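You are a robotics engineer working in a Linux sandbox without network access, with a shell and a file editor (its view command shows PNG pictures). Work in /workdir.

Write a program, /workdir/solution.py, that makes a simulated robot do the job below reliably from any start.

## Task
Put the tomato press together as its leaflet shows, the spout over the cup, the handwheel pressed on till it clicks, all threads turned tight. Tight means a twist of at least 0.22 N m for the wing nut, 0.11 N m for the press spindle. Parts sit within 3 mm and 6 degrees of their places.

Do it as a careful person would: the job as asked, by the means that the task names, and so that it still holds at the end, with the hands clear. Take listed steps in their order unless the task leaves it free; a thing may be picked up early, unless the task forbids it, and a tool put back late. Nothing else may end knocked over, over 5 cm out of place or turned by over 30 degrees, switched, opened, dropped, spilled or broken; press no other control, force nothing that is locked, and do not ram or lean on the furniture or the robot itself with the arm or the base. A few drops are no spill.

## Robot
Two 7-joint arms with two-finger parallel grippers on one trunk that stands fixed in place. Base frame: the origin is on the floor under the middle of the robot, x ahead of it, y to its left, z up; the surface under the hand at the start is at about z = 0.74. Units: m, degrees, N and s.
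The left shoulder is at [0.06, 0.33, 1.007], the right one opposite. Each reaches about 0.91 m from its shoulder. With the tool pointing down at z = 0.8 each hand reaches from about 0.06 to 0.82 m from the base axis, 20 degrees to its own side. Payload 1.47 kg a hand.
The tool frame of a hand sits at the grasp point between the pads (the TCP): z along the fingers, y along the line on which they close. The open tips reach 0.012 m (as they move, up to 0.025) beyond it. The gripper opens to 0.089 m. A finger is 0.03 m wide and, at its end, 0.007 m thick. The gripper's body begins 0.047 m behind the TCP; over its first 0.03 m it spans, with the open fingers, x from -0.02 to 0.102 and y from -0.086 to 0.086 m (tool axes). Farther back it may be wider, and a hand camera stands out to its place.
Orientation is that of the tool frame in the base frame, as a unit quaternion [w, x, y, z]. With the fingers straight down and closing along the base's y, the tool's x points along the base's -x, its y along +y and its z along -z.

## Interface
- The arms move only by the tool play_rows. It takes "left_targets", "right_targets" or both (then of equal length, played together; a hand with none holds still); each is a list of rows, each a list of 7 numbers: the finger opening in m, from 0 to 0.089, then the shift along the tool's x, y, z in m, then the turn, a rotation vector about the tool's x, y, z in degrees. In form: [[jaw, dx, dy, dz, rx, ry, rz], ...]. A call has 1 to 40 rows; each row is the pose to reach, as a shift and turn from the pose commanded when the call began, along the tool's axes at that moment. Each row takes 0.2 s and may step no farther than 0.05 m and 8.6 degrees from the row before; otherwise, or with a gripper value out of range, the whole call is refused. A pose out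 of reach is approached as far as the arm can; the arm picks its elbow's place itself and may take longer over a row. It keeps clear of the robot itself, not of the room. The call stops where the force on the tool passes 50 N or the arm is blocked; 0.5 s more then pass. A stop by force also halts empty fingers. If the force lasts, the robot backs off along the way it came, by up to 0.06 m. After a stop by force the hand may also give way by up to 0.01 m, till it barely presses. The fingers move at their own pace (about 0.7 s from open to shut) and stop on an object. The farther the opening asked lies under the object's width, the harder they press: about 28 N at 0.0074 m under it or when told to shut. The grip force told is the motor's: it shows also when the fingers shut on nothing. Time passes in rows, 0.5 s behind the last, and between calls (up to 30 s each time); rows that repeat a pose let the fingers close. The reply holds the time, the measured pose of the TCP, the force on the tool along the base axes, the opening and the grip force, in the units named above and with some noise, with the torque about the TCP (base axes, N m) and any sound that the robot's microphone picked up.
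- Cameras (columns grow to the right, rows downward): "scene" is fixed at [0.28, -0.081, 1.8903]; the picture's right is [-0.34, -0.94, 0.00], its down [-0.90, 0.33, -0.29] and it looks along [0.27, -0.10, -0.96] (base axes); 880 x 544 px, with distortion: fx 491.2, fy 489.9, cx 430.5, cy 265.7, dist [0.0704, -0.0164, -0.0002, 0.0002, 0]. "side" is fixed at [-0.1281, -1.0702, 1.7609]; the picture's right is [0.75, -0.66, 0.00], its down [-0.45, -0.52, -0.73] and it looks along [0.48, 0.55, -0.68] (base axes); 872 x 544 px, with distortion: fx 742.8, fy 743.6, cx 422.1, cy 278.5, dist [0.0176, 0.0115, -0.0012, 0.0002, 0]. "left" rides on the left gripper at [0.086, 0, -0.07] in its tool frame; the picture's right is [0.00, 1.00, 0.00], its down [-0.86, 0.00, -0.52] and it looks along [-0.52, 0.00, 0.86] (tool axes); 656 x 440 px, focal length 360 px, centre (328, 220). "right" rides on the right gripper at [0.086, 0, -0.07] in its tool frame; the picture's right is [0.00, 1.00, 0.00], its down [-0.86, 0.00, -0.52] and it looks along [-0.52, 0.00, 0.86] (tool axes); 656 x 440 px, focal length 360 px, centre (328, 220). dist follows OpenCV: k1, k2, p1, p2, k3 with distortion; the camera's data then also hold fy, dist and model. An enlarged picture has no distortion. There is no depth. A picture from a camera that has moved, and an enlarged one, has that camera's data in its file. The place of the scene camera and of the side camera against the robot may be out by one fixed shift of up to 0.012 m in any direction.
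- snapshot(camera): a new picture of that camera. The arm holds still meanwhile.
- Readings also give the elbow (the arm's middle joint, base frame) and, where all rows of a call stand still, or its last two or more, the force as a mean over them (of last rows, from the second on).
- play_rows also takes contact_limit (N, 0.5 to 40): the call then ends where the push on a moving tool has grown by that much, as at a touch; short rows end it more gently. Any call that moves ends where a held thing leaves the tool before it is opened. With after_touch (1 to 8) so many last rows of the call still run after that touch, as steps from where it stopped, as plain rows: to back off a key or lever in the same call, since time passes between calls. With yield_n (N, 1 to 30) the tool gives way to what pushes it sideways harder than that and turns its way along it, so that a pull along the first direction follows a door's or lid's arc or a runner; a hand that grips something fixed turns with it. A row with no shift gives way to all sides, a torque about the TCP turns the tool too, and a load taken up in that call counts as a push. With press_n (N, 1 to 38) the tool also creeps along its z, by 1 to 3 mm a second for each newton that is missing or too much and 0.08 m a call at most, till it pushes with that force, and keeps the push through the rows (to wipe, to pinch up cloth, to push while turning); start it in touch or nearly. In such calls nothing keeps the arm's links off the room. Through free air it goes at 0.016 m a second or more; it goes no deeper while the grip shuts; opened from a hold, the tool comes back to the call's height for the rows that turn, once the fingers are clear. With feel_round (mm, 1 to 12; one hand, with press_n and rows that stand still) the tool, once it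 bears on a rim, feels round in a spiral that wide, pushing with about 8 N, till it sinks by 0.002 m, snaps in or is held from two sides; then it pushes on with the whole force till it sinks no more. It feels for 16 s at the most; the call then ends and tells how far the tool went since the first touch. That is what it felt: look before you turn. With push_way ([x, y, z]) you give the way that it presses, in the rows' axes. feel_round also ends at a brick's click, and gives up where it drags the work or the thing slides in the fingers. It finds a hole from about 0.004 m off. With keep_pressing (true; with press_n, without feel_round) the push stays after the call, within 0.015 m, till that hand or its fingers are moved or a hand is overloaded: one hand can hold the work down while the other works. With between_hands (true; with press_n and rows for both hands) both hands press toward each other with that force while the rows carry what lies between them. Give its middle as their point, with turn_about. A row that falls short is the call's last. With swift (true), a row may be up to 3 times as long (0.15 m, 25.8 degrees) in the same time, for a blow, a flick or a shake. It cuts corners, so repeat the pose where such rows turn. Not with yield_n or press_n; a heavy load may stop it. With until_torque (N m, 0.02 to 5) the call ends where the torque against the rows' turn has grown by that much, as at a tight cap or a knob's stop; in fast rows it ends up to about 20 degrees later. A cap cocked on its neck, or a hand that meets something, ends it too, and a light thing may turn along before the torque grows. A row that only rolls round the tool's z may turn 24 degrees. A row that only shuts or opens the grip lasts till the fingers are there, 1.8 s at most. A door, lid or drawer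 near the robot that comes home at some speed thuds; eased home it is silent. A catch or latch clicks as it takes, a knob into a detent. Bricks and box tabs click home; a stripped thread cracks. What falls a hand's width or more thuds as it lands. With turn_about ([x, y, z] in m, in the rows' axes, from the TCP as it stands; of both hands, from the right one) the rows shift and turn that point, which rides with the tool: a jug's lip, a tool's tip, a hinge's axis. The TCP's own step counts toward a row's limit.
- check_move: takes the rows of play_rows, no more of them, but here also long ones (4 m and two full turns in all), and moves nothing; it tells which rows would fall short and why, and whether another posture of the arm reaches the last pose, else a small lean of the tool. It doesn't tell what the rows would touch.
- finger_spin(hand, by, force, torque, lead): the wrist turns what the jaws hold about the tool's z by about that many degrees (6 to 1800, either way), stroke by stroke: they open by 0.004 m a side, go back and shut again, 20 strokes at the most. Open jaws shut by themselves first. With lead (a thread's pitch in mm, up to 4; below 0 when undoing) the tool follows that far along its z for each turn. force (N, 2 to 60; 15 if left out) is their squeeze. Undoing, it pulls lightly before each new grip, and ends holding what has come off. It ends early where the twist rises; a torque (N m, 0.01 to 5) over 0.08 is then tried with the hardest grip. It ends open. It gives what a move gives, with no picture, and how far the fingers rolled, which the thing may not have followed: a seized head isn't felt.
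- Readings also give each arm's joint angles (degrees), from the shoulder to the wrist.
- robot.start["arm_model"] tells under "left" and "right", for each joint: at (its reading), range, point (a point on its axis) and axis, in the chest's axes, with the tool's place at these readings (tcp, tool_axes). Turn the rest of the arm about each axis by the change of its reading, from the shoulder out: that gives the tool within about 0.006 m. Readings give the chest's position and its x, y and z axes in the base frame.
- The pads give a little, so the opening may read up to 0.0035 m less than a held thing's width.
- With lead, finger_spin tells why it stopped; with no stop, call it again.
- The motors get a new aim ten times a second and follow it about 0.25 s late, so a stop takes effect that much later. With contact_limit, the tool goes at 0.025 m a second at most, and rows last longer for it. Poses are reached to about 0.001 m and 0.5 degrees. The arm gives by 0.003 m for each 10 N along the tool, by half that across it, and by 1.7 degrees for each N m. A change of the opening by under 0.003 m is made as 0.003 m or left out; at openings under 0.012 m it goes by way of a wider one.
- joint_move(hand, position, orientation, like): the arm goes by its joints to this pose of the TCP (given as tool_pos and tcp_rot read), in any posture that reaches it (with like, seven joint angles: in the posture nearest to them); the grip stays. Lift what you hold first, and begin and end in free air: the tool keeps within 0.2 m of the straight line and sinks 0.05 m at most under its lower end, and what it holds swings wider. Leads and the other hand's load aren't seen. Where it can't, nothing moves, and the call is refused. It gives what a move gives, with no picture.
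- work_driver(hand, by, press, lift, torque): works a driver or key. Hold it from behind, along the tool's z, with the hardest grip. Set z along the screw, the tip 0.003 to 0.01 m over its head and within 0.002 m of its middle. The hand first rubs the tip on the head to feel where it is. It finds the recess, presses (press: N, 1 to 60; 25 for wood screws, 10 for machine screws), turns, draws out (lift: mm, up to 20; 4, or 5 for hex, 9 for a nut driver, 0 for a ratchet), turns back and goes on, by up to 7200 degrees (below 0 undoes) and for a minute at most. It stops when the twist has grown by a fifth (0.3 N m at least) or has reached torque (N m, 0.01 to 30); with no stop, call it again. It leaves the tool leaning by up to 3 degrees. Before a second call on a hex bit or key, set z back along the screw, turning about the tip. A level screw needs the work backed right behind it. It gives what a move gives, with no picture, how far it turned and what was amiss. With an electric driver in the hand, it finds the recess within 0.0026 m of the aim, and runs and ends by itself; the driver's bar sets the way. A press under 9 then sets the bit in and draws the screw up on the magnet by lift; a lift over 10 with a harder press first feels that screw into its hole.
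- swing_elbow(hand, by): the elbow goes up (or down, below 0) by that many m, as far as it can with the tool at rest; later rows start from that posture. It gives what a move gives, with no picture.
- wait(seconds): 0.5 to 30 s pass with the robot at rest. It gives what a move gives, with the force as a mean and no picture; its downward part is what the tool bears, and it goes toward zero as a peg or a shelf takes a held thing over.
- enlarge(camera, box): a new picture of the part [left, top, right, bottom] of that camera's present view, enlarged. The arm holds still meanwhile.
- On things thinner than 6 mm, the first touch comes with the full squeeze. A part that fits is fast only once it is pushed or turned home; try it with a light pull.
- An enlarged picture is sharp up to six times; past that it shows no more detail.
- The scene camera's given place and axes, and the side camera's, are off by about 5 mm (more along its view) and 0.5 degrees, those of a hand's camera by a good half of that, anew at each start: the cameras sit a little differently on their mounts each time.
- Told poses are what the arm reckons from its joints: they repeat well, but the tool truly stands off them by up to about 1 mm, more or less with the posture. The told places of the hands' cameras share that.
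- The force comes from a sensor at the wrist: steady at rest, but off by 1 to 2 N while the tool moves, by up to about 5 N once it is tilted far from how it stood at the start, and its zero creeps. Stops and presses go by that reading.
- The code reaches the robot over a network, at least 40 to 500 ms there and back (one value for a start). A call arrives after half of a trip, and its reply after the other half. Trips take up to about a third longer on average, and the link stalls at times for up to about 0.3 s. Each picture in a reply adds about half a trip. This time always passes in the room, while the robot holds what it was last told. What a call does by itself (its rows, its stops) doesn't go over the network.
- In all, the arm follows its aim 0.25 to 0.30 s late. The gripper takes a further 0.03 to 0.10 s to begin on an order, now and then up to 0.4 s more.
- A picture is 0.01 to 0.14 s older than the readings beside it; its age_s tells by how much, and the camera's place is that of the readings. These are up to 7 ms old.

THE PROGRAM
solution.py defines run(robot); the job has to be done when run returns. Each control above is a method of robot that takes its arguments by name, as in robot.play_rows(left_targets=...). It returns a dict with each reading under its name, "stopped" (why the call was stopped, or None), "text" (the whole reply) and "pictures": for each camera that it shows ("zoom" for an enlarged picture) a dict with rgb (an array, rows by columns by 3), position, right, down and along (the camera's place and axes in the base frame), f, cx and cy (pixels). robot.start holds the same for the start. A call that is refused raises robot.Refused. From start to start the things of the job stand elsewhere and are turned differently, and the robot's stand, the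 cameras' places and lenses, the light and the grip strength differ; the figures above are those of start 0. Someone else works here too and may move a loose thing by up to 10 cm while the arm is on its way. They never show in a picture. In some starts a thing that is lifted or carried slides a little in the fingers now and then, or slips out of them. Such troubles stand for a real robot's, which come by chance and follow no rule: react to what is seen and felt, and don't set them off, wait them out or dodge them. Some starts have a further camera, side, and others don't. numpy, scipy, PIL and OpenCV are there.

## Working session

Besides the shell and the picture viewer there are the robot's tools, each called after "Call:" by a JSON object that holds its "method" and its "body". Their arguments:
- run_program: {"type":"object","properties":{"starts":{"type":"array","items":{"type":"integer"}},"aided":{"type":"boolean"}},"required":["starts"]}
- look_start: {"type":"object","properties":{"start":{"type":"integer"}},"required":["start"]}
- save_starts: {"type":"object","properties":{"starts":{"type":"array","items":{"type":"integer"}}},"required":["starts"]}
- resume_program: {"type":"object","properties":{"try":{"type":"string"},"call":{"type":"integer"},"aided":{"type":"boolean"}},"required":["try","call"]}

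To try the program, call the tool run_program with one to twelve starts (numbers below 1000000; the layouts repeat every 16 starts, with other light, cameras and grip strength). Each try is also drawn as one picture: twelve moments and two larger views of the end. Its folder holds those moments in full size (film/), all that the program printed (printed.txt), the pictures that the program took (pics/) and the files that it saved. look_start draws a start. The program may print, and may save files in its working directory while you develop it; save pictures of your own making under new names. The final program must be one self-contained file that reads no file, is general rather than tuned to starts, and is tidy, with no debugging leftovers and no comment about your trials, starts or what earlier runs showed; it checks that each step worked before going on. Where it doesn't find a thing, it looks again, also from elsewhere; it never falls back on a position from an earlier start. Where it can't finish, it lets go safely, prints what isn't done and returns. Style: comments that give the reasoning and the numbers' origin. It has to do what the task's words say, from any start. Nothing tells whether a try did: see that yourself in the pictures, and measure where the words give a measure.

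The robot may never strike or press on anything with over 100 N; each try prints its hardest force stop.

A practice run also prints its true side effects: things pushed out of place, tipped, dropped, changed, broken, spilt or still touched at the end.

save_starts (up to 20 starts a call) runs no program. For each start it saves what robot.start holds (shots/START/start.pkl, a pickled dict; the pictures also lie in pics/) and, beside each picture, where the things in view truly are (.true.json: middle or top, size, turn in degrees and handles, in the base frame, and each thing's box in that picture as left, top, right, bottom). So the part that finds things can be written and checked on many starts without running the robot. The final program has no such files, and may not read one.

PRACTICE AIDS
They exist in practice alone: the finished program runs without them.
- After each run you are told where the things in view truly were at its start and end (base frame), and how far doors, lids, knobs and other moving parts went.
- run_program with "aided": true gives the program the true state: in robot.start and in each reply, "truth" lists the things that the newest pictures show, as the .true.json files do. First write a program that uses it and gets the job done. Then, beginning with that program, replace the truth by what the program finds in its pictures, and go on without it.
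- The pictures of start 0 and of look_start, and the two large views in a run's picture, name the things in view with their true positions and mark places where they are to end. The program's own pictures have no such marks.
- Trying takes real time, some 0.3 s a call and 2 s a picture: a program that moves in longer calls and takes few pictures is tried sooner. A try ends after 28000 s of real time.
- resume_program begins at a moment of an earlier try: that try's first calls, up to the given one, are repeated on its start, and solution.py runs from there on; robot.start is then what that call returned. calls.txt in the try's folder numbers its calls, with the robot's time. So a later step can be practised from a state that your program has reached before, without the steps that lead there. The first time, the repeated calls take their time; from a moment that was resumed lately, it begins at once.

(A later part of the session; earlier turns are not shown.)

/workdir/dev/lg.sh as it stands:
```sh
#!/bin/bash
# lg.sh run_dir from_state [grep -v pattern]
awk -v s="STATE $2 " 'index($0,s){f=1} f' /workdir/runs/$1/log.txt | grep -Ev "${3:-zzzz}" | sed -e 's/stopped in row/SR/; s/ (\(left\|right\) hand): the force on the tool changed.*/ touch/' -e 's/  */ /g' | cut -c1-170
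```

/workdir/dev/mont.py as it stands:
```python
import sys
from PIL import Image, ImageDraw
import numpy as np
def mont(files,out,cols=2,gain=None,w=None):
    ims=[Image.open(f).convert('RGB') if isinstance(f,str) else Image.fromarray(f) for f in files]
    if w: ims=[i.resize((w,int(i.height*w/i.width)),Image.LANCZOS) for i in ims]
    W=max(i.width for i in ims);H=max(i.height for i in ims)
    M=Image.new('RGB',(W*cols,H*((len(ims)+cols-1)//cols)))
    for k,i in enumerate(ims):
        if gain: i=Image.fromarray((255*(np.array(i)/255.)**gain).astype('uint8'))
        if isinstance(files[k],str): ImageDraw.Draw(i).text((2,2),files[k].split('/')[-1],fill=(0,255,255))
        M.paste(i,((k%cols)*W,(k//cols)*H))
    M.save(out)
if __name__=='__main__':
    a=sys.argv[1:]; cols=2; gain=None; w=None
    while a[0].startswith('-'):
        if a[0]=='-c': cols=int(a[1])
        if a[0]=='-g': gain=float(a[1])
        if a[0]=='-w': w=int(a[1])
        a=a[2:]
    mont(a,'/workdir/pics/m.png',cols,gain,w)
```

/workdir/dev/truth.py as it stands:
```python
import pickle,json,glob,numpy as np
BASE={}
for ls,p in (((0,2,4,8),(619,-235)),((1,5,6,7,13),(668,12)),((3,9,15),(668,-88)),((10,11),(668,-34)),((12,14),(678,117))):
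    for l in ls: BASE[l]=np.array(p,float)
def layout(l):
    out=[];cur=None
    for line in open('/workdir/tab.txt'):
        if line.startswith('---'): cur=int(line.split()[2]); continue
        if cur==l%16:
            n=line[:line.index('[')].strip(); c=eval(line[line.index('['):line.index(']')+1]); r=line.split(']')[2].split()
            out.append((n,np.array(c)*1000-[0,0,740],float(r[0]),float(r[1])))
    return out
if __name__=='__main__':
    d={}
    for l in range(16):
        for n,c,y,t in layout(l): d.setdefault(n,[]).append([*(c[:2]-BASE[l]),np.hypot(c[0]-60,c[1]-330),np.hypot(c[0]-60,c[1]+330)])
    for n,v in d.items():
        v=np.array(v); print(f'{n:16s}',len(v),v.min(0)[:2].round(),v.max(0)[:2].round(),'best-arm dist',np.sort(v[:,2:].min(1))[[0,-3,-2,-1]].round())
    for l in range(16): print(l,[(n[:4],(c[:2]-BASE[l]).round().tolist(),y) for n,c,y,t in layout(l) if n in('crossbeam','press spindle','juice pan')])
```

```bash
cd /workdir
for s in 34 36 37 38 41 42 44 45; do echo "== $s: $(ls runs/022_start$s | wc -l) files; $(tail -1 runs/022_start$s/log.txt 2>/dev/null| cut -c1-150) | $(cat runs/022_start$s/printed.txt 2>/dev/null | tail -3 | cut -c1-200)"; done; ls -la --time-style=full-iso runs/022_start34 runs/022_start38 runs/022_start33/log.txt | head -30; dmesg 2>/dev/null | tail -5; cat /sys/fs/cgroup/memory.events 2>/dev/null; cat /sys/fs/cgroup/memory.peak 2>/dev/null; df -h /workdir | tail -1; cat dev/t4.py | head -30; cat dev/ds.py
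```

```text
== 34: 4 files; [88]   travel right [-228. -380.  346.] top 346 lack 0 miss [0.2 0.8 1. ] slack 265 elbow 554/552 armroom 476 q7 -69 | 
== 36: 4 files; [88]   travel right [-228. -380.  346.] top 346 lack 0 miss [-0.1 -0.  -0.5] slack 264 elbow 554/552 armroom 476 q7 -69 | 
== 37: 4 files; [88]   travel right [-228. -380.  346.] top 346 lack 0 miss [ 0.3 -0.3 -0.5] slack 333 elbow 491/518 armroom 475 q7 19 | 
== 38: 7 files; [88]   travel right [-228. -380.  346.] top 346 lack 0 miss [-0.3 -1.1  1.4] slack 332 elbow 492/518 armroom 478 q7 19 | 
== 41: 4 files; [88]   travel right [-228. -380.  346.] top 346 lack 0 miss [-0.4  0.7 -2. ] slack 311 elbow 493/533 armroom 471 q7 2 | 
== 42: 4 files; [93]     leaflet score 0.92 at [165. 108.  56.] free 109 grey | 
== 44: 4 files; [89]   travel right [-228. -380.  346.] top 346 lack 0 miss [-1.  -0.3  0.6] slack 330 elbow 500/520 armroom 475 q7 -7 | 
== 45: 4 files; [88]   travel right [-228. -380.  346.] top 346 lack 0 miss [ 0.2 -0.2 -0.1] slack 332 elbow 491/518 armroom 475 q7 20 | 
-rw-r--r-- 1 agent agent 66453 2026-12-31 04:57:51.685314412 +0000 runs/022_start33/log.txt

runs/022_start34:
total 112
drwxr-xr-x  4 agent agent  4096 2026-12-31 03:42:22.569754191 +0000 .
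drwxr-xr-x 45 agent agent  4096 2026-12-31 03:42:36.669149392 +0000 ..
drwxr-xr-x  2 agent agent  4096 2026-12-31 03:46:14.441157352 +0000 .link
-rw-r--r--  1 agent agent  3168 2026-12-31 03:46:09.881157185 +0000 log.txt
drwxr-xr-x  2 agent agent  4096 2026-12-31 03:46:14.429157351 +0000 pics
-rw-r--r--  1 agent agent     0 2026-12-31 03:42:21.351195713 +0000 printed.txt
-rw-r--r--  1 agent agent 90440 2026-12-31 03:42:20.786450757 +0000 solution.py

runs/022_start38:
total 1676
drwxr-xr-x  4 agent agent    4096 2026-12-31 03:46:16.957157443 +0000 .
drwxr-xr-x 45 agent agent    4096 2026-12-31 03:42:36.669149392 +0000 ..
-rw-r--r--  1 agent agent    1786 1970-01-01 00:00:00.000000000 +0000 calls.txt
drwxr-xr-x  2 agent agent    4096 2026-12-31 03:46:16.093157412 +0000 film
-rw-r--r--  1 agent agent 1596531 1970-01-01 00:00:00.000000000 +0000 film.png
-rw-r--r--  1 agent agent    3185 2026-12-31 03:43:39.805151700 +0000 log.txt
drwxr-xr-x  2 agent agent    4096 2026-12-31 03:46:07.933157114 +0000 pics
-rw-r--r--  1 agent agent       0 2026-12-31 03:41:57.981147978 +0000 printed.txt
-rw-r--r--  1 agent agent   90440 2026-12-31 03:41:57.643005986 +0000 solution.py
/dev/vda        252G  3.0G   79G   4% /
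import sys; sys.path.insert(0,'/workdir/dev')
from t3 import *
FR.update(tube=[upright(z=21.5)],washer=[upright(z=30.8)])
FACE={'cup':rim(27.1,60),'sieve':rim(25.5,21),'pan':rim(40,3),'tray':rim(55,18),'basket':rim(50.2,72),'plate':rim(35,6),'pad':rim(5,17.5),'tube':rim(7.7,104),'beam':line((0,-80,16),(0,80,16),8),'washer':rim(9,2.5),'nut':rim(8.1,11.7),'spindle':line((0,0,5),(0,0,60)),'wheel':rim(39.5,11)}
for run in sorted(glob.glob('runs/010_*'))[int(sys.argv[1])::int(sys.argv[2])]:
    st,hs,vs,tr=ready(run); t=time.time()
    for v in vs: v.med=np.median(v.colour[::8,::8].reshape(-1,3),0)
    sw=Sweep(vs,(-10,0),np.array([370,580]),1.25); out=[]
    for k in ('pad','tube','washer','nut','spindle','sieve'):
        pk=sw.peaks(EDGES[k][::2],FR[k],4,20); T=[c for n,c,y,t in tr if n==k]; o=f'{st} {k}:'
        for s,F in pk:
            c=apply(F,(0,0,34.5 if k=='spindle' else 0)); near=[v for v in vs if v.shows(c)]
            G,sh=fit(near,EDGES[k],lambda u:shifted(F@pose(turn=F[:3,:3].T@(0,0,u[2])),(*u[:2],0)),(3,3,8),(2,1.2,.7))
            c=apply(G,(0,0,34.5 if k=='spindle' else 8.75)); d=min(norm((c-x)[:2]) for x in T); P=apply(G,FACE[k][:,:3])
            col=np.concatenate([sample(v.colour,v.project(P))[v.shows(P)]-v.med for v in near] or [np.zeros((1,3))])
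            o+=' | %.2f %.2f%s n%d %s'%(s,sh,'*%.1f'%d if d<6 else '',len(near),' '.join('%.1f'%x for x in np.median(col,0)))
        print(o,flush=True)
import sys,glob,pickle,time,os
sys.path.insert(0,'/workdir/dev')
from mont import mont
import truth as TR
import numpy as np
np.set_printoptions(precision=2,suppress=True,linewidth=200)
def source(*names):
    return ''.join(open(f'/workdir/src/{f}.py').read() for f in names)
def dataset(path,keep=lambda t:True):
    import cv2
    d=pickle.load(open(path,'rb')); out=[]
    for e in d['data']:
        if keep(e['tag']): e['pic']['rgb']=cv2.imdecode(e['pic']['rgb'],1); out.append(e)
    return out
```

```bash
cd /workdir; dev/lg.sh 022_start33 3 'travel|score|seen|camera off|survey' | awk '/STATE 9 /{exit} {print}' | cut -c1-130 | head -120
```

```text
[188] STATE 3 call 188 t 400/204 cpu 80 real 907
[188] plan tray left cost 1.3 tilt 0/0 at [ 0. -54. 31.] goal [ 0. 0. 84.]
[195] low look share 0.90 shift [-0. -0.2 0. ]
[200] gripped 4.8 (want 4.6) miss [-0.1 -0. 0.1] force [ 1. 0.2 -0.1]
[203] held share 0.56 x [-0. 0.2 0. -1.3 0.5 -0.1] width 4.8 F [ 0.9 0.2 -1. ]
[207] held share 0.44 x [ 0. 0. 0. -0.8 -1.2 1.7] width 4.8 F [ 1. 0.3 -0.7]
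[211] down -> [0.1 0.2 5.6] entry 4.0 F [0. 0. 0.6] SR 5 touch
[212] rub 1.0 -> [0.1 0.9 4.7] F [0.3 0.1 1.8] aim [0. 0.] None
[213] down -> [-0.4 -1.1 5. ] entry 4.0 F [0.4 0. 1.1] SR 4 touch
[214] rub 1.0 -> [-0.1 0.5 4.5] F [0.8 0.4 2.6] aim [0.1 0.1] None
[215] down -> [-0.1 -0.3 4.5] entry 4.0 F [ 0.6 -0.1 1.9] SR 4 touch
[216] rub 1.6 -> [0.6 0.8 4.4] F [ 0.8 -0.4 3.2] aim [0.2 0. ] None
[217] down -> [0.4 0.3 4.1] entry 4.0 F [ 0.5 -0.3 1.7] SR 3 touch
[218] rub 1.6 -> [-0.1 -0.8 4. ] F [ 0.9 -0.6 3.1] aim [ 0.4 -0.1] None
[219] down -> [-0.3 -0.8 4.2] entry 4.0 F [ 0.1 -0.3 2.1] SR 2 touch
[220] rub 2.4 -> [1.5 0.9 3.9] F [ 0.7 -0.5 3.5] aim [ 0.4 -0.1] None
[221] down -> [-0.1 0.1 4.3] entry 4.0 F [0.1 0. 1.9] SR 3 touch
[222] rub 3.2 -> [0.6 0.3 3.9] F [1.1 0.1 3. ] aim [ 0.6 -0.1] None
[223] down -> [ 0.9 -0.8 4.1] entry 4.0 F [0.4 0.1 1.9] SR 3 touch
[224] TROUBLE the tray stops 4 mm over its seat
[224] STATE t224 call 224 t 491/204 cpu 80 real 1017
Trouble: the tray stops 4 mm over its seat.
[232] held share 0.46 x [-0. 0. 0. -0.4 -0.2 -1.2] width 4.8 F [ 0.6 0.1 -0.9]
[234] set down at 4.2
[239] plan tray left cost 1.3 tilt 0/0 at [ 0. -54. 31.] goal [ 0. 0. 84.]
[247] low look share 0.36 shift [ 0.9 -0.8 0. ]
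[255] gripped 4.8 (want 4.6) miss [ 0. -0. -0.7] force [ 0.3 -0.1 -0.5]
[258] held share 0.45 x [ 0. 0.1 0. -0.9 -1.7 0.4] width 4.8 F [ 0.4 0. -1.1]
[262] held share 0.60 x [ 0. 0.2 0. -2.8 0. -1. ] width 4.8 F [ 0.4 0.2 -1.1]
[266] down -> [0.3 0.5 0.5] entry 4.0 F [ 0. -0.1 1.1] SR 10 touch
[271] mounted tray share 0.80 off [-0.5 -0.9 0. ] yaw 0.0
[271] STATE 4 call 271 t 580/521 cpu 82 real 1101
[271] plan basket left cost 0.0 tilt 0/0 at [ 0. -49. 68.] goal [ 0. 0. 88.]
[278] low look share 0.97 shift [-0.1 -0. 0. ]
[286] gripped 4.8 (want 4.8) miss [ 0.5 0. -0.5] force [0.1 0.8 0.3]
[289] held share 0.23 x [ 0. -0. -0. 0.1 0.5 -1.4] width 4.8 F [ 0.4 0.2 -2.1]
[290] HEARD thud
[290] TROUBLE the part slipped out of the left hand
[290] STATE t290 call 290 t 618/521 cpu 82 real 1128
Trouble: the part slipped out of the left hand.
[355] plan basket left cost 0.0 tilt 0/0 at [ 0. -49. 68.] goal [ 0. 0. 88.]
[364] low look share 0.50 shift [-0.2 -0.2 0. ]
[371] gripped 5.3 (want 4.8) miss [-0.2 -0. -0. ] force [ 0.2 0.1 -0.5]
[374] held share 0.68 x [-0. -0. 0. -0.3 -0.4 0.4] width 4.8 F [ 0. 0. -2.2]
[377] held share 0.57 x [-0. 0. 0. -0.2 -0.4 0.6] width 4.8 F [ 0. 0. -2.1]
[379] down -> [0.3 0.1 0.4] entry 13.0 F [ 0.2 -0.1 1.9] SR 17 touch
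[384] mounted basket share 0.57 off [-0.3 -0.8 0. ] yaw 0.0
[384] STATE 5 call 384 t 775/718 cpu 98 real 1273
[384] plan plate right cost 0.3 tilt 10/10 at [-2. 0. 87.] goal [ 0. 0. 88.]
[394] low look share 0.91 shift [-0. 0.2 0. ]
[402] gripped 22.1 (want 22) miss [-0.2 -0. 0.1] force [-1.1 -0.2 0.2]
[405] held share 0.90 x [-0. 0.2 -0. 0.3 -0. -0.5] width 22.1 F [-0.1 -0.2 -3.4]
[408] held share 0.80 x [-0. 0.1 -0. -0.1 -0. 0.1] width 22.1 F [-0.4 0. -3.2]
[412] down -> [ 0.1 -0.1 -0.3] entry 71.0 F [0.2 0. 1.3] SR 18 touch
[417] mounted plate share 0.82 off [0.4 0. 0. ] yaw 0.0
[417] STATE 6 call 417 t 784/844 cpu 99 real 1333
[417] plan pad right cost 0.7 tilt 10/10 at [-3. 0. 30.] goal [ 0. 0. 164.]
[424] low look share 0.91 shift [-0.2 -0.3 0. ]
[432] gripped 25.5 (want 26) miss [-0. 0. -0.3] force [ 0.3 -0.2 -0.1]
[435] held share 0.98 x [ 0. 0.2 0. 0.1 0. -0.1] width 25.5 F [ 0.3 -0.4 -0.8]
[439] held share 0.98 x [ 0. 0.2 0. -0.7 0. -0.5] width 25.5 F [ 0. -0.1 -0.8]
[443] down -> [-0.4 0.4 1. ] entry 7.0 F [-0.3 -0.5 1.3] SR 12 touch
[448] mounted pad share 0.60 off [0.3 0.6 0. ] yaw 0.0
[448] STATE 7 call 448 t 784/901 cpu 100 real 1381
[448] plan tube right cost 1.8 tilt 30/30 at [ -5. 0. 103.] goal [ 0. 94. 84.]
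[455] low look share 0.95 shift [-0.1 0.2 0. ]
[463] gripped 17.9 (want 18) miss [ 0.3 -0. -0.1] force [ 0.3 -0.8 0. ]
[466] held share 0.34 x [ 0. -0. 0. -0.5 -0. -0.6] width 17.9 F [ 0. -1. -1.]
[470] held share 0.44 x [ 0. 0. 0. -0.7 0. -0.9] width 17.9 F [-0.4 -0.6 -1.6]
[473] down -> [-0.4 0.4 14.2] entry 129.7 F [0.1 0. 1.2] SR 22 touch
[474] rub 1.0 -> [ 0.2 0.4 14.1] F [-0.4 -0.3 4.3] aim [-0. -0.] None
[475] down -> [-0.4 0.2 14.1] entry 129.7 F [-0.2 0.1 1.5] SR 4 touch
[476] rub 1.0 -> [ 0.1 0.2 14. ] F [-2.4 -0.4 4.6] aim [-0.2 0.1] None
[477] down -> [-0.1 0. 14. ] entry 129.7 F [-0.2 0.2 1.6] SR 4 touch
[478] rub 1.6 -> [ 0. 0.2 13.7] F [-1.8 0.1 4.7] aim [-0.2 0.2] None
[479] down -> [-1. 0.2 13.4] entry 129.7 F [-0.1 -0.1 1.6] SR 5 touch
[480] rub 1.6 -> [ 0.3 0.4 13. ] F [-0.9 0.5 4.2] aim [-0.3 0.2] None
[481] down -> [ 0.3 0.2 12.9] entry 129.7 F [0. 0.1 1.5] SR 5 touch
[482] rub 2.4 -> [-0.3 0. 12.9] F [0.3 1.1 4.3] aim [-0.3 0.4] None
[483] down -> [-0.1 0.8 12.8] entry 129.7 F [-0.4 -0.1 1.7] SR 5 touch
[484] rub 3.2 -> [-0.3 -0. 12.7] F [-0.2 0.5 4.2] aim [-0.3 0.4] None
[485] down -> [-0.3 -0.2 12.9] entry 129.7 F [-0.1 0.2 1.3] SR 4 touch
[487] TROUBLE the tube stops 13 mm over its seat
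[487] STATE t487 call 487 t 784/1004 cpu 100 real 1530
Trouble: the tube stops 13 mm over its seat.
[495] held share 0.20 x [ 0. -0. 0. -0.7 -0. -1.1] width 17.3 F [ 0.2 -1.1 -0.9]
[497] set down at 13.5
[502] plan tube right cost 1.8 tilt 30/30 at [ -5. 0. 103.] goal [ 0. 94. 84.]
[510] low look share 0.37 shift [-0.1 0.4 0. ]
[518] gripped 17.9 (want 18) miss [ 0.4 -0. -0.3] force [-0.3 -0.3 -0.3]
[521] held share 0.25 x [ 0. -0. 0. -0.6 -0. -1.1] width 17.9 F [-0.3 -0.7 -1.3]
[525] held share 0.05 x [ 0. -0. 0. -0.4 -0. -0.9] width 17.9 F [-0.8 -0.6 -1.6]
[529] down -> [-0.1 0.6 12.9] entry 129.7 F [-0.1 0. 1.6] SR 22 touch
[530] rub 1.0 -> [ 0.2 0.5 12.9] F [-1.6 0. 4.5] aim [0. 0.5] None
[531] down -> [-0.2 0.4 12.8] entry 129.7 F [-0.6 -0.3 1.6] SR 4 touch
[532] rub 1.0 -> [-0.2 0.7 12.7] F [-1.1 -0.6 4.7] aim [-0.1 0.4] None
[533] down -> [ 0.4 0.6 12.6] entry 129.7 F [-0.5 -0.3 1.6] SR 6 touch
[534] rub 1.6 -> [-0.2 0.3 12.5] F [-0.9 -0.8 4.9] aim [-0.2 0.3] None
[535] down -> [ 0. 0.4 12.3] entry 129.7 F [-0.2 0.5 1.4] SR 5 touch
[536] rub 1.6 -> [-0.4 -0.2 12.4] F [-0.5 0.1 4.6] aim [-0.3 0.3] None
[537] down -> [-0.2 0.2 12.4] entry 129.7 F [-0.5 0. 1.6] SR 4 touch
[538] rub 2.4 -> [-0. -0.2 12.1] F [ 0.2 -0.4 4.6] aim [-0.2 0.3] None
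[539] down -> [-0.2 0.2 12.1] entry 129.7 F [ 0.5 -0.2 1.7] SR 5 touch
[540] rub 3.2 -> [ 0.2 0.4 11.9] F [0.9 0.3 4.1] aim [-0.1 0.3] None
[541] down -> [-0.6 -0. 11.9] entry 129.7 F [ 0.2 -0.1 1.6] SR 6 touch
[543] TROUBLE the tube stops 12 mm over its seat
[543] STATE t543 call 543 t 1031/1137 cpu 101 real 1715
Trouble: the tube stops 12 mm over its seat.
[551] held share 0.32 x [ 0. 0. 0. -1. 0. -1.4] width 17.3 F [-0.2 -0.8 -1.5]
[553] set down at -1.1
[558] plan tube right cost 1.8 tilt 30/30 at [ -5. 0. 103.] goal [ 0. 94. 84.]
[566] low look share 0.40 shift [-0.3 0.3 0. ]
[574] gripped 17.9 (want 18) miss [0.3 0. 0.7] force [ 0. -1.4 0. ]
[577] held share 0.21 x [ 0. -0. 0. -0.6 -0. -1.3] width 17.9 F [ 0. -1.1 -1.2]
[581] held share 0.23 x [ 0. -0. 0. -1.6 -0. -2.2] width 17.9 F [-0.6 -0.6 -1.7]
[587] down -> [-1.1 -0.8 10.2] entry 129.7 F [ 0. -0.1 2. ] SR 2 touch
[588] rub 1.0 -> [-1. -0.3 10.1] F [-5.7 -3.6 5.3] aim [-1.7 -0.7] None
[589] down -> [-0.7 0.2 10.1] entry 129.7 F [ 0.1 -0.1 1.9] SR 5 touch
[590] rub 1.0 -> [-0.5 0.1 10.1] F [-0.9 -1.2 5.8] aim [-1.9 -0.9] None
[591] down -> [-2. -0.9 10. ] entry 129.7 F [ 0.2 -0.2 1.5] SR 7 touch
```

```bash
cd /workdir; dev/lg.sh 022_start33 7 'travel|score|camera off|survey|rub|STATE t|^Trouble' | awk '/STATE 9 /{exit} {print}' | awk '/down ->/{last=$0; if(!d){print}; d=1; next} {d=0; print}' | cut -c1-130 | tail -n +18; cd runs/022_start33; python3 ../../dev/mont.py -c 3 -w 440 s0455* s0466* s0470* s0495* s0510* s0521* s0566* s0577* s0581* s0203* s0207* s0289*
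```

```text
[525] held share 0.05 x [ 0. -0. 0. -0.4 -0. -0.9] width 17.9 F [-0.8 -0.6 -1.6]
[529] down -> [-0.1 0.6 12.9] entry 129.7 F [-0.1 0. 1.6] SR 22 touch
[543] TROUBLE the tube stops 12 mm over its seat
[551] held share 0.32 x [ 0. 0. 0. -1. 0. -1.4] width 17.3 F [-0.2 -0.8 -1.5]
[553] set down at -1.1
[558] seen tube moved by [ 0. -0.8 0. ]
[558] plan tube right cost 1.8 tilt 30/30 at [ -5. 0. 103.] goal [ 0. 94. 84.]
[562] seen tube moved by [-0.4 0.5 0. ]
[566] low look share 0.40 shift [-0.3 0.3 0. ]
[574] gripped 17.9 (want 18) miss [0.3 0. 0.7] force [ 0. -1.4 0. ]
[577] held share 0.21 x [ 0. -0. 0. -0.6 -0. -1.3] width 17.9 F [ 0. -1.1 -1.2]
[581] held share 0.23 x [ 0. -0. 0. -1.6 -0. -2.2] width 17.9 F [-0.6 -0.6 -1.7]
[587] down -> [-1.1 -0.8 10.2] entry 129.7 F [ 0. -0.1 2. ] SR 2 touch
[601] TROUBLE the tube stops 9 mm over its seat
[609] held share 0.32 x [ 0. -0. 0. -0.7 -0. -1. ] width 17.3 F [-0.1 -1.2 -0.5]
[611] set down at -2.5
[616] seen tube moved by [ 0.9 -0.8 0. ]
[616] plan tube right cost 1.8 tilt 30/30 at [ -5. 0. 103.] goal [ 0. 94. 84.]
[620] seen tube moved by [-0.7 -0.2 0. ]
[624] low look share 0.46 shift [0.7 0.5 0. ]
[632] gripped 17.9 (want 18) miss [-0.2 0. -0.7] force [ 0. -0.9 0.1]
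[635] held share 0.45 x [ 0. 0. 0. -0.8 0. -0.9] width 17.9 F [-0.2 -0.9 -1.1]
[639] held share 0.54 x [ 0. -0. 0. 0. -0. -0.3] width 17.7 F [-0.6 -0.5 -1.3]
[645] down -> [0.3 0.7 9.3] entry 129.7 F [0.3 0.7 1.6] SR 7 touch
[659] TROUBLE the tube stops 9 mm over its seat
[667] held share 0.46 x [ 0. 0. 0. -0.6 0. -0.9] width 17.3 F [-0.2 -0.9 -1. ]
[669] set down at -0.7
[674] seen tube moved by [ 0.8 -0.6 0. ]
[674] plan tube right cost 1.8 tilt 30/30 at [ -5. 0. 103.] goal [ 0. 94. 84.]
[678] seen tube moved by [ 0.2 -2.4 0. ]
[682] low look share 0.96 shift [0.4 0.2 0. ]
[690] gripped 17.9 (want 18) miss [ 0.3 0. -0.1] force [ 0.4 -0.9 0.9]
[693] held share 0.94 x [-0. 0.3 -0. 0.5 0. 0.2] width 17.9 F [ 0. -1. -0.9]
[697] held share 0.92 x [ 0. 0.2 0. -0.7 0. -1.2] width 17.7 F [-0.5 -0.6 -1.6]
[701] down -> [ 0.2 0.1 -1.3] entry 129.7 F [-1. -0.3 3.6] None
[706] mounted tube share 0.50 off [-0.4 -0.9 0. ] yaw 0.0
[706] STATE 8 call 706 t 1442/1502 cpu 103 real 2186
[706] plan tube right cost 0.4 tilt 11/10 at [ -2. 0. 105.] goal [ 0. -94. 84.]
[709] seen tube moved by [ 0.8 -0.1 0. ]
[713] low look share 0.37 shift [ 0.3 -0.4 0. ]
[721] gripped 17.9 (want 18) miss [0.9 0. 0.4] force [ 0.2 -0.4 -0.2]
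[722] TROUBLE the part slipped out of the right hand
[731] seen tube moved by [-0.3 0.9 0. ]
[731] plan tube right cost 0.4 tilt 11/10 at [ -2. 0. 105.] goal [ 0. -94. 84.]
[735] seen tube moved by [0.9 0.1 0. ]
[739] low look share 0.41 shift [-0.1 -0.6 0. ]
[747] gripped 17.9 (want 18) miss [-0.5 0. -0. ] force [ 0.2 -0.1 0. ]
[750] held share 0.40 x [ 0. -0. 0. -1.8 -0. -1.5] width 17.9 F [ 0.2 -0.6 -1.2]
[753] held share 0.54 x [ 0. 0. 0. -1.6 0. -1. ] width 17.9 F [ 0. -0.5 -1.2]
[758] down -> [ 1.4 1.1 36.1] entry 129.7 F [ 5. 2.4 -0.1] SR 18 touch
[774] TROUBLE the tube stops 5 mm over its seat
[781] held share 0.55 x [ 0. -0. 0. -1.1 0. -0.6] width 17.3 F [ 0.3 -0.7 -1.4]
[783] set down at -3.6
[788] seen tube moved by [-0.5 -1.2 0. ]
[788] plan tube right cost 0.4 tilt 11/10 at [ -2. 0. 105.] goal [ 0. -94. 84.]
[792] seen tube moved by [0.5 0.4 0. ]
[796] low look share 0.51 shift [0.1 0.2 0. ]
[804] gripped 17.3 (want 18) miss [-0.2 -0. 0.8] force [ 0.1 -0.5 -0.4]
[807] held share 0.46 x [ 0. 0. 0. -1.5 0. -0.9] width 17.3 F [-0.1 -0.5 -1.5]
[810] held share 0.52 x [ 0. 0. 0. -1.4 0. -0.9] width 17.3 F [-0.1 -0.5 -1.4]
[815] down -> [ 0.4 0.1 18.9] entry 129.7 F [ 2.2 2.4 -0.7] SR 21 touch
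[831] TROUBLE the tube stops 5 mm over its seat
[838] held share 0.57 x [ 0. 0.1 0. -3. 0. -2.1] width 17.3 F [ 0.2 -0.7 -1.3]
[840] set down at 19.9
[845] seen tube moved by [-2.3 -1.7 0. ]
[845] plan tube right cost 0.4 tilt 11/10 at [ -2. 0. 105.] goal [ 0. -94. 84.]
[849] seen tube moved by [2.6 2.2 0. ]
[853] low look share 0.38 shift [-0.4 0.3 0. ]
[861] gripped 8.7 (want 18) miss [ 0.1 -0. -0.4] force [ 0.1 -0.6 -0.2]
[861] TROUBLE the jaws closed to 9 mm on the tube
[918] plan tube right cost 0.4 tilt 10/10 at [ -2. 0. 105.] goal [ 0. -94. 84.]
[921] seen tube moved by [-0. 0.2 0. ]
[925] low look share 0.95 shift [-0.1 -0. 0. ]
[933] gripped 17.9 (want 18) miss [0.2 0. 0.1] force [ 0.1 -0.7 0.1]
[936] held share 0.93 x [ 0. 0.2 0. -0.2 0. -0. ] width 17.9 F [ 0.2 -0.5 -1.1]
[939] held share 0.94 x [ 0. 0.2 0. -0.2 0. -0.1] width 17.7 F [ 0.1 -0.7 -1.2]
[945] down -> [-0.2 0.7 -0.2] entry 129.7 F [-1. 0.2 5. ] None
[950] mounted tube share 0.80 off [-0.1 0.7 0. ] yaw 0.0
```

View /workdir/pics/m.png

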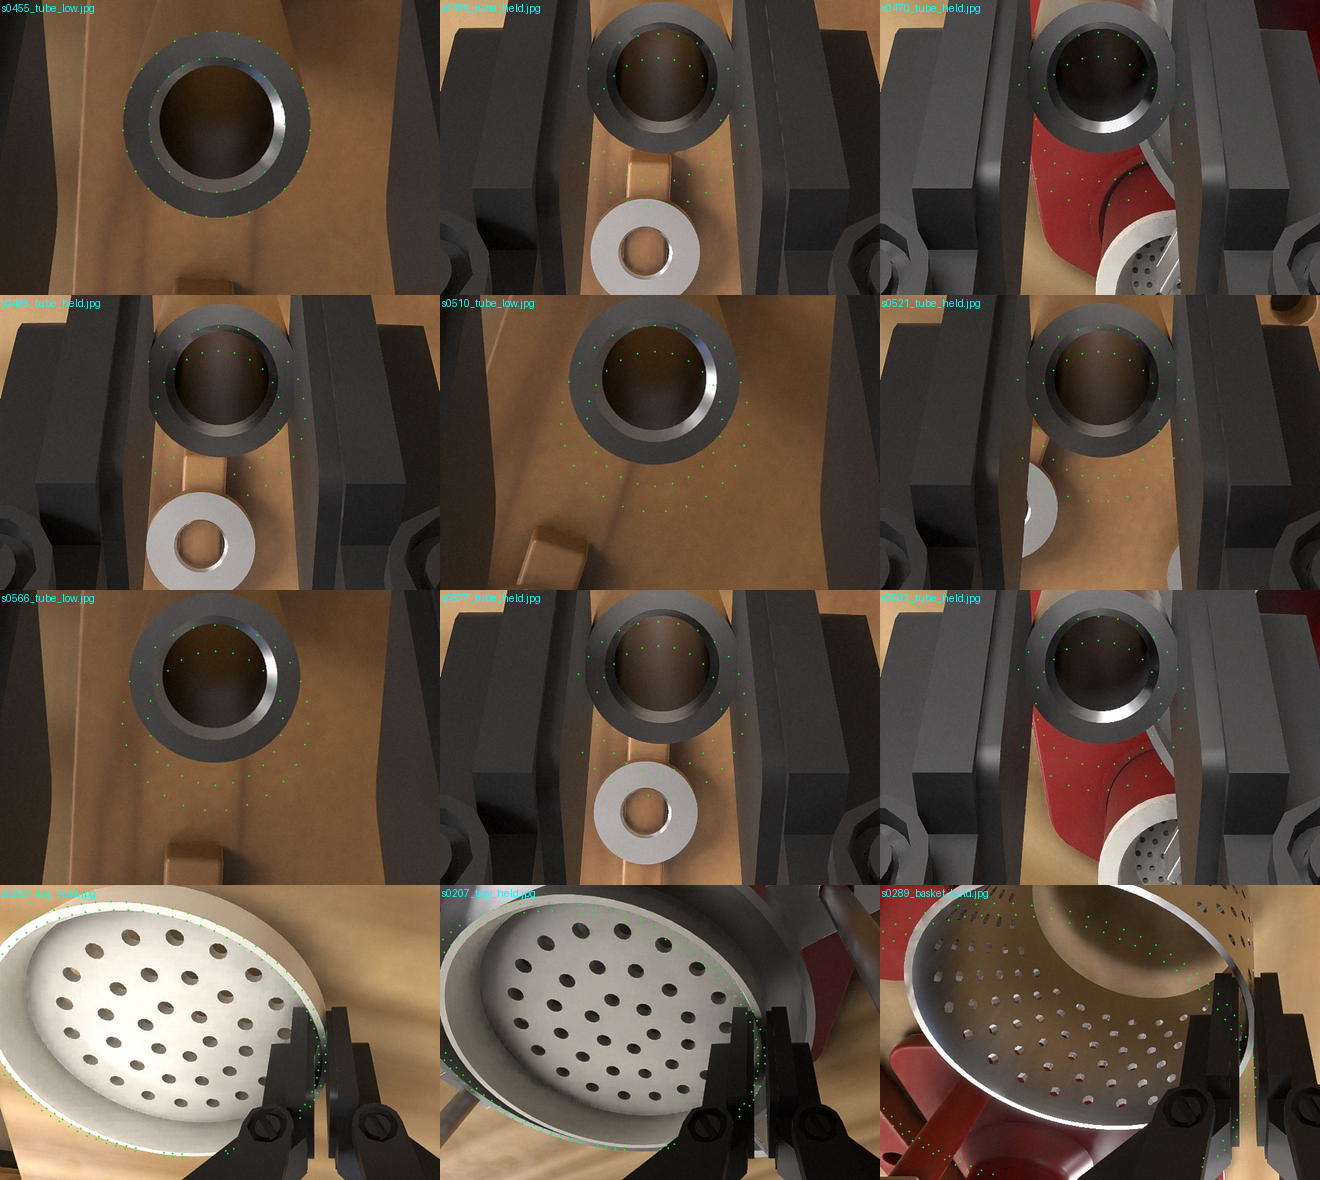

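```bash
cd /workdir; f(){ awk -F'[][]' -v a=$2 -v b=$3 '$2>=a && $2<=b' runs/022_start$1/log.txt | grep -Ev "${4:-zzz}" | cut -c1-${5:-190}; echo; }; f 40 360 381 'survey'; f 35 165 182 'survey|camera off'; f 35 276 284; grep "survey" runs/022_start35/log.txt | grep -o "('plate[^)]*)"; f 46 548 615 'travel|camera off|score'; f 33 290 300; grep "survey" runs/022_start33/log.txt | grep -o "('basket[^)]*)"; f 33 985 1000 travel
```

```text
[361]   held share 0.37 x [ 0.   0.   0.  -0.8  0.   0.1] width 18.0 F [-0.1  0.  -1. ]
[362]   travel right [  1. -94. 328.] top 353 lack 0 miss [0.9 0.5 0.2] slack 75 elbow 528/532 armroom 316 q7 7
[364]   held share 0.57 x [-0.   0.  -0.   0.1  0.   0. ] width 18.0 F [-0.3  0.  -0.7]
[370]   down -> [ 0.4 -0.3 -0.4] entry 129.7 F [-0.2  0.   1.2] stopped in row 10 (right hand): the force on the tool changed by as mu
[373]   travel right [-48. -94. 268.] top 268 lack 0 miss [ 0.2 -0.2  0.5] slack 237 elbow 563/564 armroom 267 q7 -5
[375]  mounted tube share 0.74 off [ 0.4 -0.5  0. ] yaw 0.0
[375] STATE 9 call 375 t 80/821 cpu 80 real 1284
[375]  plan crossbeam right cost 5.3 tilt 40/40 at [-0. -3. 29.] goal [  0.   0. 188.]
[377]   travel right [ 99. -81. 187.] top 268 lack 0 miss [ 0.4 -0.4  0.3] slack 10 elbow 365/376 armroom 182 q7 -103
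[379]     crossbeam score 0.93 at [120.  24.  16.] free 48 red
[379]   seen crossbeam moved by [ 0.6 -0.7  0. ]
[379]   share 0.83 camera off [ 0.17 -0.15 -0.61]
[381] TROUBLE the right arm stopped: stopped in row 7 (right hand): the force on the tool changed by as much as was asked; the commanded pose now lies on the row's line, as far along as the 
[381] STATE t381 call 381 t 80/843 cpu 80 real 1299

[170]   gripped 28.1 (want 27) miss [ 0.4 -0.   0.4] force [-0.3  0.1 -0.2]
[171] TROUBLE the part slipped out of the left hand
[171] STATE t171 call 171 t 363/208 cpu 80 real 874
[178]   travel left [ 14. 270. 201.] top 201 lack 0 miss [-0.2 -0.7  0.2] slack 144 elbow 516/523 armroom 252 q7 13
[180]     pan score 0.90 at [ 55. 261.  12.] free 98 grey
[180]   seen pan moved by [-0.5 -0.2  0. ]
[180]  plan pan left cost 0.4 tilt 0/0 at [-91.   0.  27.] goal [ 0.  0. 80.]
[181]   travel right [-420. -475.  360.] top 395 lack 0 miss [-0.3  0.2 -0.2] slack 243 elbow 457/537 armroom 551 q7 41
[182]   travel left [ 62. 265. 204.] top 204 lack 0 miss [0.5 0.5 0.3] slack 10 elbow 404/406 armroom 250 q7 20

[277]  mounted basket share 0.46 off [0.  0.7 0. ] yaw 0.0
[277] STATE 5 call 277 t 530/595 cpu 82 real 1060
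[277]  plan plate right cost 0.3 tilt 10/10 at [-2.  0. 87.] goal [ 0.  0. 88.]
[278]   travel right [  76. -211.  134.] top 264 lack 0 miss [-0.1 -0.3 -0.8] slack 71 elbow 413/455 armroom 132 q7 -20
[280]     plate score 0.90 at [ 107. -212.   44.] free 89 red
[280]   seen plate moved by [-0.8 -0.   0. ]
[280]   share 0.81 camera off [-0.26 -0.31 -0.19]
[282]   travel right [ 106. -211.  122.] top 134 lack 0 miss [-0.2  0.1  0.3] slack 44 elbow 384/421 armroom 119 q7 -17
[284]   low look share 0.17 shift [ 0.1 -0.1  0. ]
[284] TROUBLE the plate is no longer where it was
[284] STATE t284 call 284 t 530/608 cpu 82 real 1069

('plate', [109.0, -211.0], 0)
('plate', [197.0, -211.0], 0)
[551]   down -> [ 0.9 -0.4  0.1] entry 1.0 F [ 2.4 -0.1 -0.1] stopped in row 6 (right hand): the force on the tool changed by as muc
[552]   turned [ 0.9 -0.2  0.1] F [ 0.8 -0.1  3.4] T [-0.08 -0.18 -0.05]
[553]   pulled [-1.   1.1  6.4] F [-1.3 -0.1 -0.4] T [ 0.03 -0.19 -0.06]
[556]   held share 0.84 x [-0.  -0.  -0.   1.3  0.  -1. ] width 19.2 F [-1.3  0.  -0.4]
[560]   down -> [ 0.8 -0.3 -0.1] entry 1.0 F [ 0.5 -0.5 -0.1] stopped in row 6 (right hand): the force on the tool changed by as muc
[561]   turned [ 0.8 -0.2 -0.1] F [1.  0.3 4.2] T [-0.03 -0.17 -0.02]
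[562]   pulled [-1.   1.   6.2] F [-0.4  0.1 -0.2] T [-0.01 -0.06 -0.02]
[565]   held share 0.85 x [-0.  -0.1 -0.   1.3 -0.  -1. ] width 19.2 F [-1.1  0.  -0.4]
[569]   down -> [ 0.9 -0.1 -0.1] entry 1.0 F [-0.4 -0.8  0.3] stopped in row 5 (right hand): the force on the tool changed by as muc
[570]   turned [ 0.9 -0.1 -0.1] F [1.2 0.8 3.9] T [-0.05 -0.2  -0.05]
[571]   pulled [-1.   0.8  5.7] F [-0.6  0.  -0.9] T [ 0.01 -0.13 -0.03]
[571] TROUBLE the thread of the wing nut does not take
[571] STATE t571 call 571 t 1110/1250 cpu 89 real 1700
[579]   held share 0.89 x [-0.  -0.  -0.   1.1  0.  -0.9] width 19.2 F [-0.7  0.1 -0.4]
[581]   set down at -0.2
[586]   seen wing nut moved by [-0.6  0.3  0. ]
[586]  plan wing nut right cost 3.7 tilt 30/30 at [-1.  0. 32.] goal [  0.  94. 214.]
[590]   seen wing nut moved by [ 0.6 -0.8  0. ]
[594]   low look share 0.96 shift [-0.2  0.   0. ]
[601]   gripped 18.8 (want 20) miss [-0.2  0.   0.4] force [-0.6 -0.3  0.2]
[602] TROUBLE the part slipped out of the right hand
[602] STATE t602 call 602 t 1285/1317 cpu 89 real 1754
[611]   seen wing nut moved by [-5.3  0.9  0. ]
[611]  plan wing nut right cost 3.6 tilt 30/30 at [-1.  0. 32.] goal [  0.  94. 214.]
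[615]   seen wing nut moved by [ 0.5 -0.5  0. ]

[290] HEARD thud
[290] TROUBLE the part slipped out of the left hand
[290] STATE t290 call 290 t 618/521 cpu 82 real 1128
[297]   travel left [-167. -135.  152.] top 341 lack 0 miss [-0.3 -0.1 -0.3] slack 165 elbow 513/516 armroom 226 q7 12
[300]   travel left [-159. -143.  376.] top 376 lack 0 miss [-0.7  0.5 -0.4] slack 69 elbow 528/529 armroom 393 q7 6

('basket', [-106.0, -202.0], 0)
('basket', [-319.0, -44.0], 0)
('basket', [-0.0, -1.0], -45)
[986]   gripped 32.0 (want 32) miss [ 0.1 -0.  -0.1] force [-0.3 -0.3 -0.1]
[989]   held share 0.79 x [-0.   0.3  0.  -1.2 -0.   0.3] width 32.0 F [-0.5 -0.2 -4.3]
[990] TROUBLE the part slipped out of the left hand
[990] STATE t990 call 990 t 2096/2013 cpu 125 real 2825
[999]     crossbeam score 0.89 at [ 88. 159.  16.] free 52 red
[999]   seen crossbeam moved by [ 3.  -2.1 -0. ]
[999]   share 0.97 camera off [ 0.43 -0.57 -0.19]
[999]  plan crossbeam left cost 1.3 tilt 10/10 at [-0. -3. 28.] goal [  0.   0. 188.]
```

```bash
cd /workdir; awk -F'[][]' '$2>=540 && $2<=551 || $2>=615 && $2<=650' runs/022_start46/log.txt | grep -Ev 'camera off|score|travel' | cut -c1-150; awk -F'[][]' '$2>=284 && $2<=352' runs/022_start35/log.txt | grep -E "plate" | cut -c1-150| head; ls runs/022_start46/s05[45]* runs/022_start40/s037*; python3 dev/mont.py -c 3 -w 440 runs/022_start35/s0280* runs/022_start35/s0284* runs/022_start40/s0379* runs/022_start46/s0533* runs/022_start46/s054* runs/022_start46/s0556*
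```

```text
[540]   gripped 19.2 (want 20) miss [ 0.3  0.  -0.4] force [-1.1 -0.3  0.2]
[543]   held share 0.89 x [-0.  -0.  -0.   1.3  0.  -1. ] width 19.2 F [-0.8 -0.4 -0.3]
[543]   turning range 0 0
[547]   held share 0.83 x [-0.  -0.1 -0.   1.2 -0.  -1. ] width 19.2 F [-1.3  0.  -0.2]
[551]   down -> [ 0.9 -0.4  0.1] entry 1.0 F [ 2.4 -0.1 -0.1] stopped in row 6 (right hand): the force on the tool changed by as muc
[615]   seen wing nut moved by [ 0.5 -0.5  0. ]
[619]   low look share 0.96 shift [-0.  -0.2  0. ]
[627]   gripped 18.8 (want 20) miss [-0.2 -0.   0.1] force [-0.4  0.   0. ]
[630]   held share 0.94 x [-0.   0.  -0.   0.4  0.  -0.3] width 18.8 F [-0.8 -0.2 -0.3]
[630]   turning range 0 -5
[634]   held share 0.90 x [-0.   0.  -0.   0.4  0.  -0.4] width 18.8 F [-0.4 -0.2 -0.3]
[638]   down -> [ 0.3 -0.3 -0.1] entry 1.0 F [-0.1  0.   0.2] stopped in row 6 (right hand): the force on the tool changed by as muc
[639]   turned [ 0.3 -0.3 -0.2] F [-1.2 -0.9  3.9] T [ 0.02 -0.04  0.03]
[640]   pulled [ 0.3 -0.4 -0.2] F [ -1.8  -1.4 -11. ] T [ 0.03 -0.08 -0.02]
[645]  mounted wing nut share 0.73 off [-0.3 -0.2  0. ] yaw 0.1
[650]  mounted wing nut share 0.81 off [-0.1  0.1  0. ] yaw 0.1
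[284] TROUBLE the plate is no longer where it was
[342]     plate score 0.84 at [ 198. -211.   44.] free 72 red
[342] survey [('base', [0.0, 0.0], 0), ('leaflet', [169.0, 75.0], 0), ('rack', [-58.0, -348.0], -2), ('pan', [1.0, -1.0], 0), ('tray', [-0.0, -1.0], -
[342]  plan plate right cost 1.7 tilt 30/30 at [-5.  0. 85.] goal [ 0.  0. 88.]
[345]     plate score 0.73 at [ 197. -211.   44.] free 72 red
[345]   seen plate moved by [-0.6  0.4  0. ]
runs/022_start40/s0375_tube_done.jpg
runs/022_start40/s0379_crossbeam_look.jpg
runs/022_start46/s0543_wingnut_held.jpg
runs/022_start46/s0547_wingnut_held.jpg
runs/022_start46/s0556_wingnut_held.jpgTraceback (most recent call last):
  File "/workdir/dev/mont.py", line 21, in <module>
    mont(a,'/workdir/pics/m.png',cols,gain,w)
    ~~~~^^^^^^^^^^^^^^^^^^^^^^^^^^^^^^^^^^^^^
  File "/workdir/dev/mont.py", line 5, in mont
    ims=[Image.open(f).convert('RGB') if isinstance(f,str) else Image.fromarray(f) for f in files]
         ~~~~~~~~~~^^^
    fp = builtins.open(filename, "rb")
FileNotFoundError: [Errno 2] No such file or directory: 'runs/022_start46/s0533*'
```

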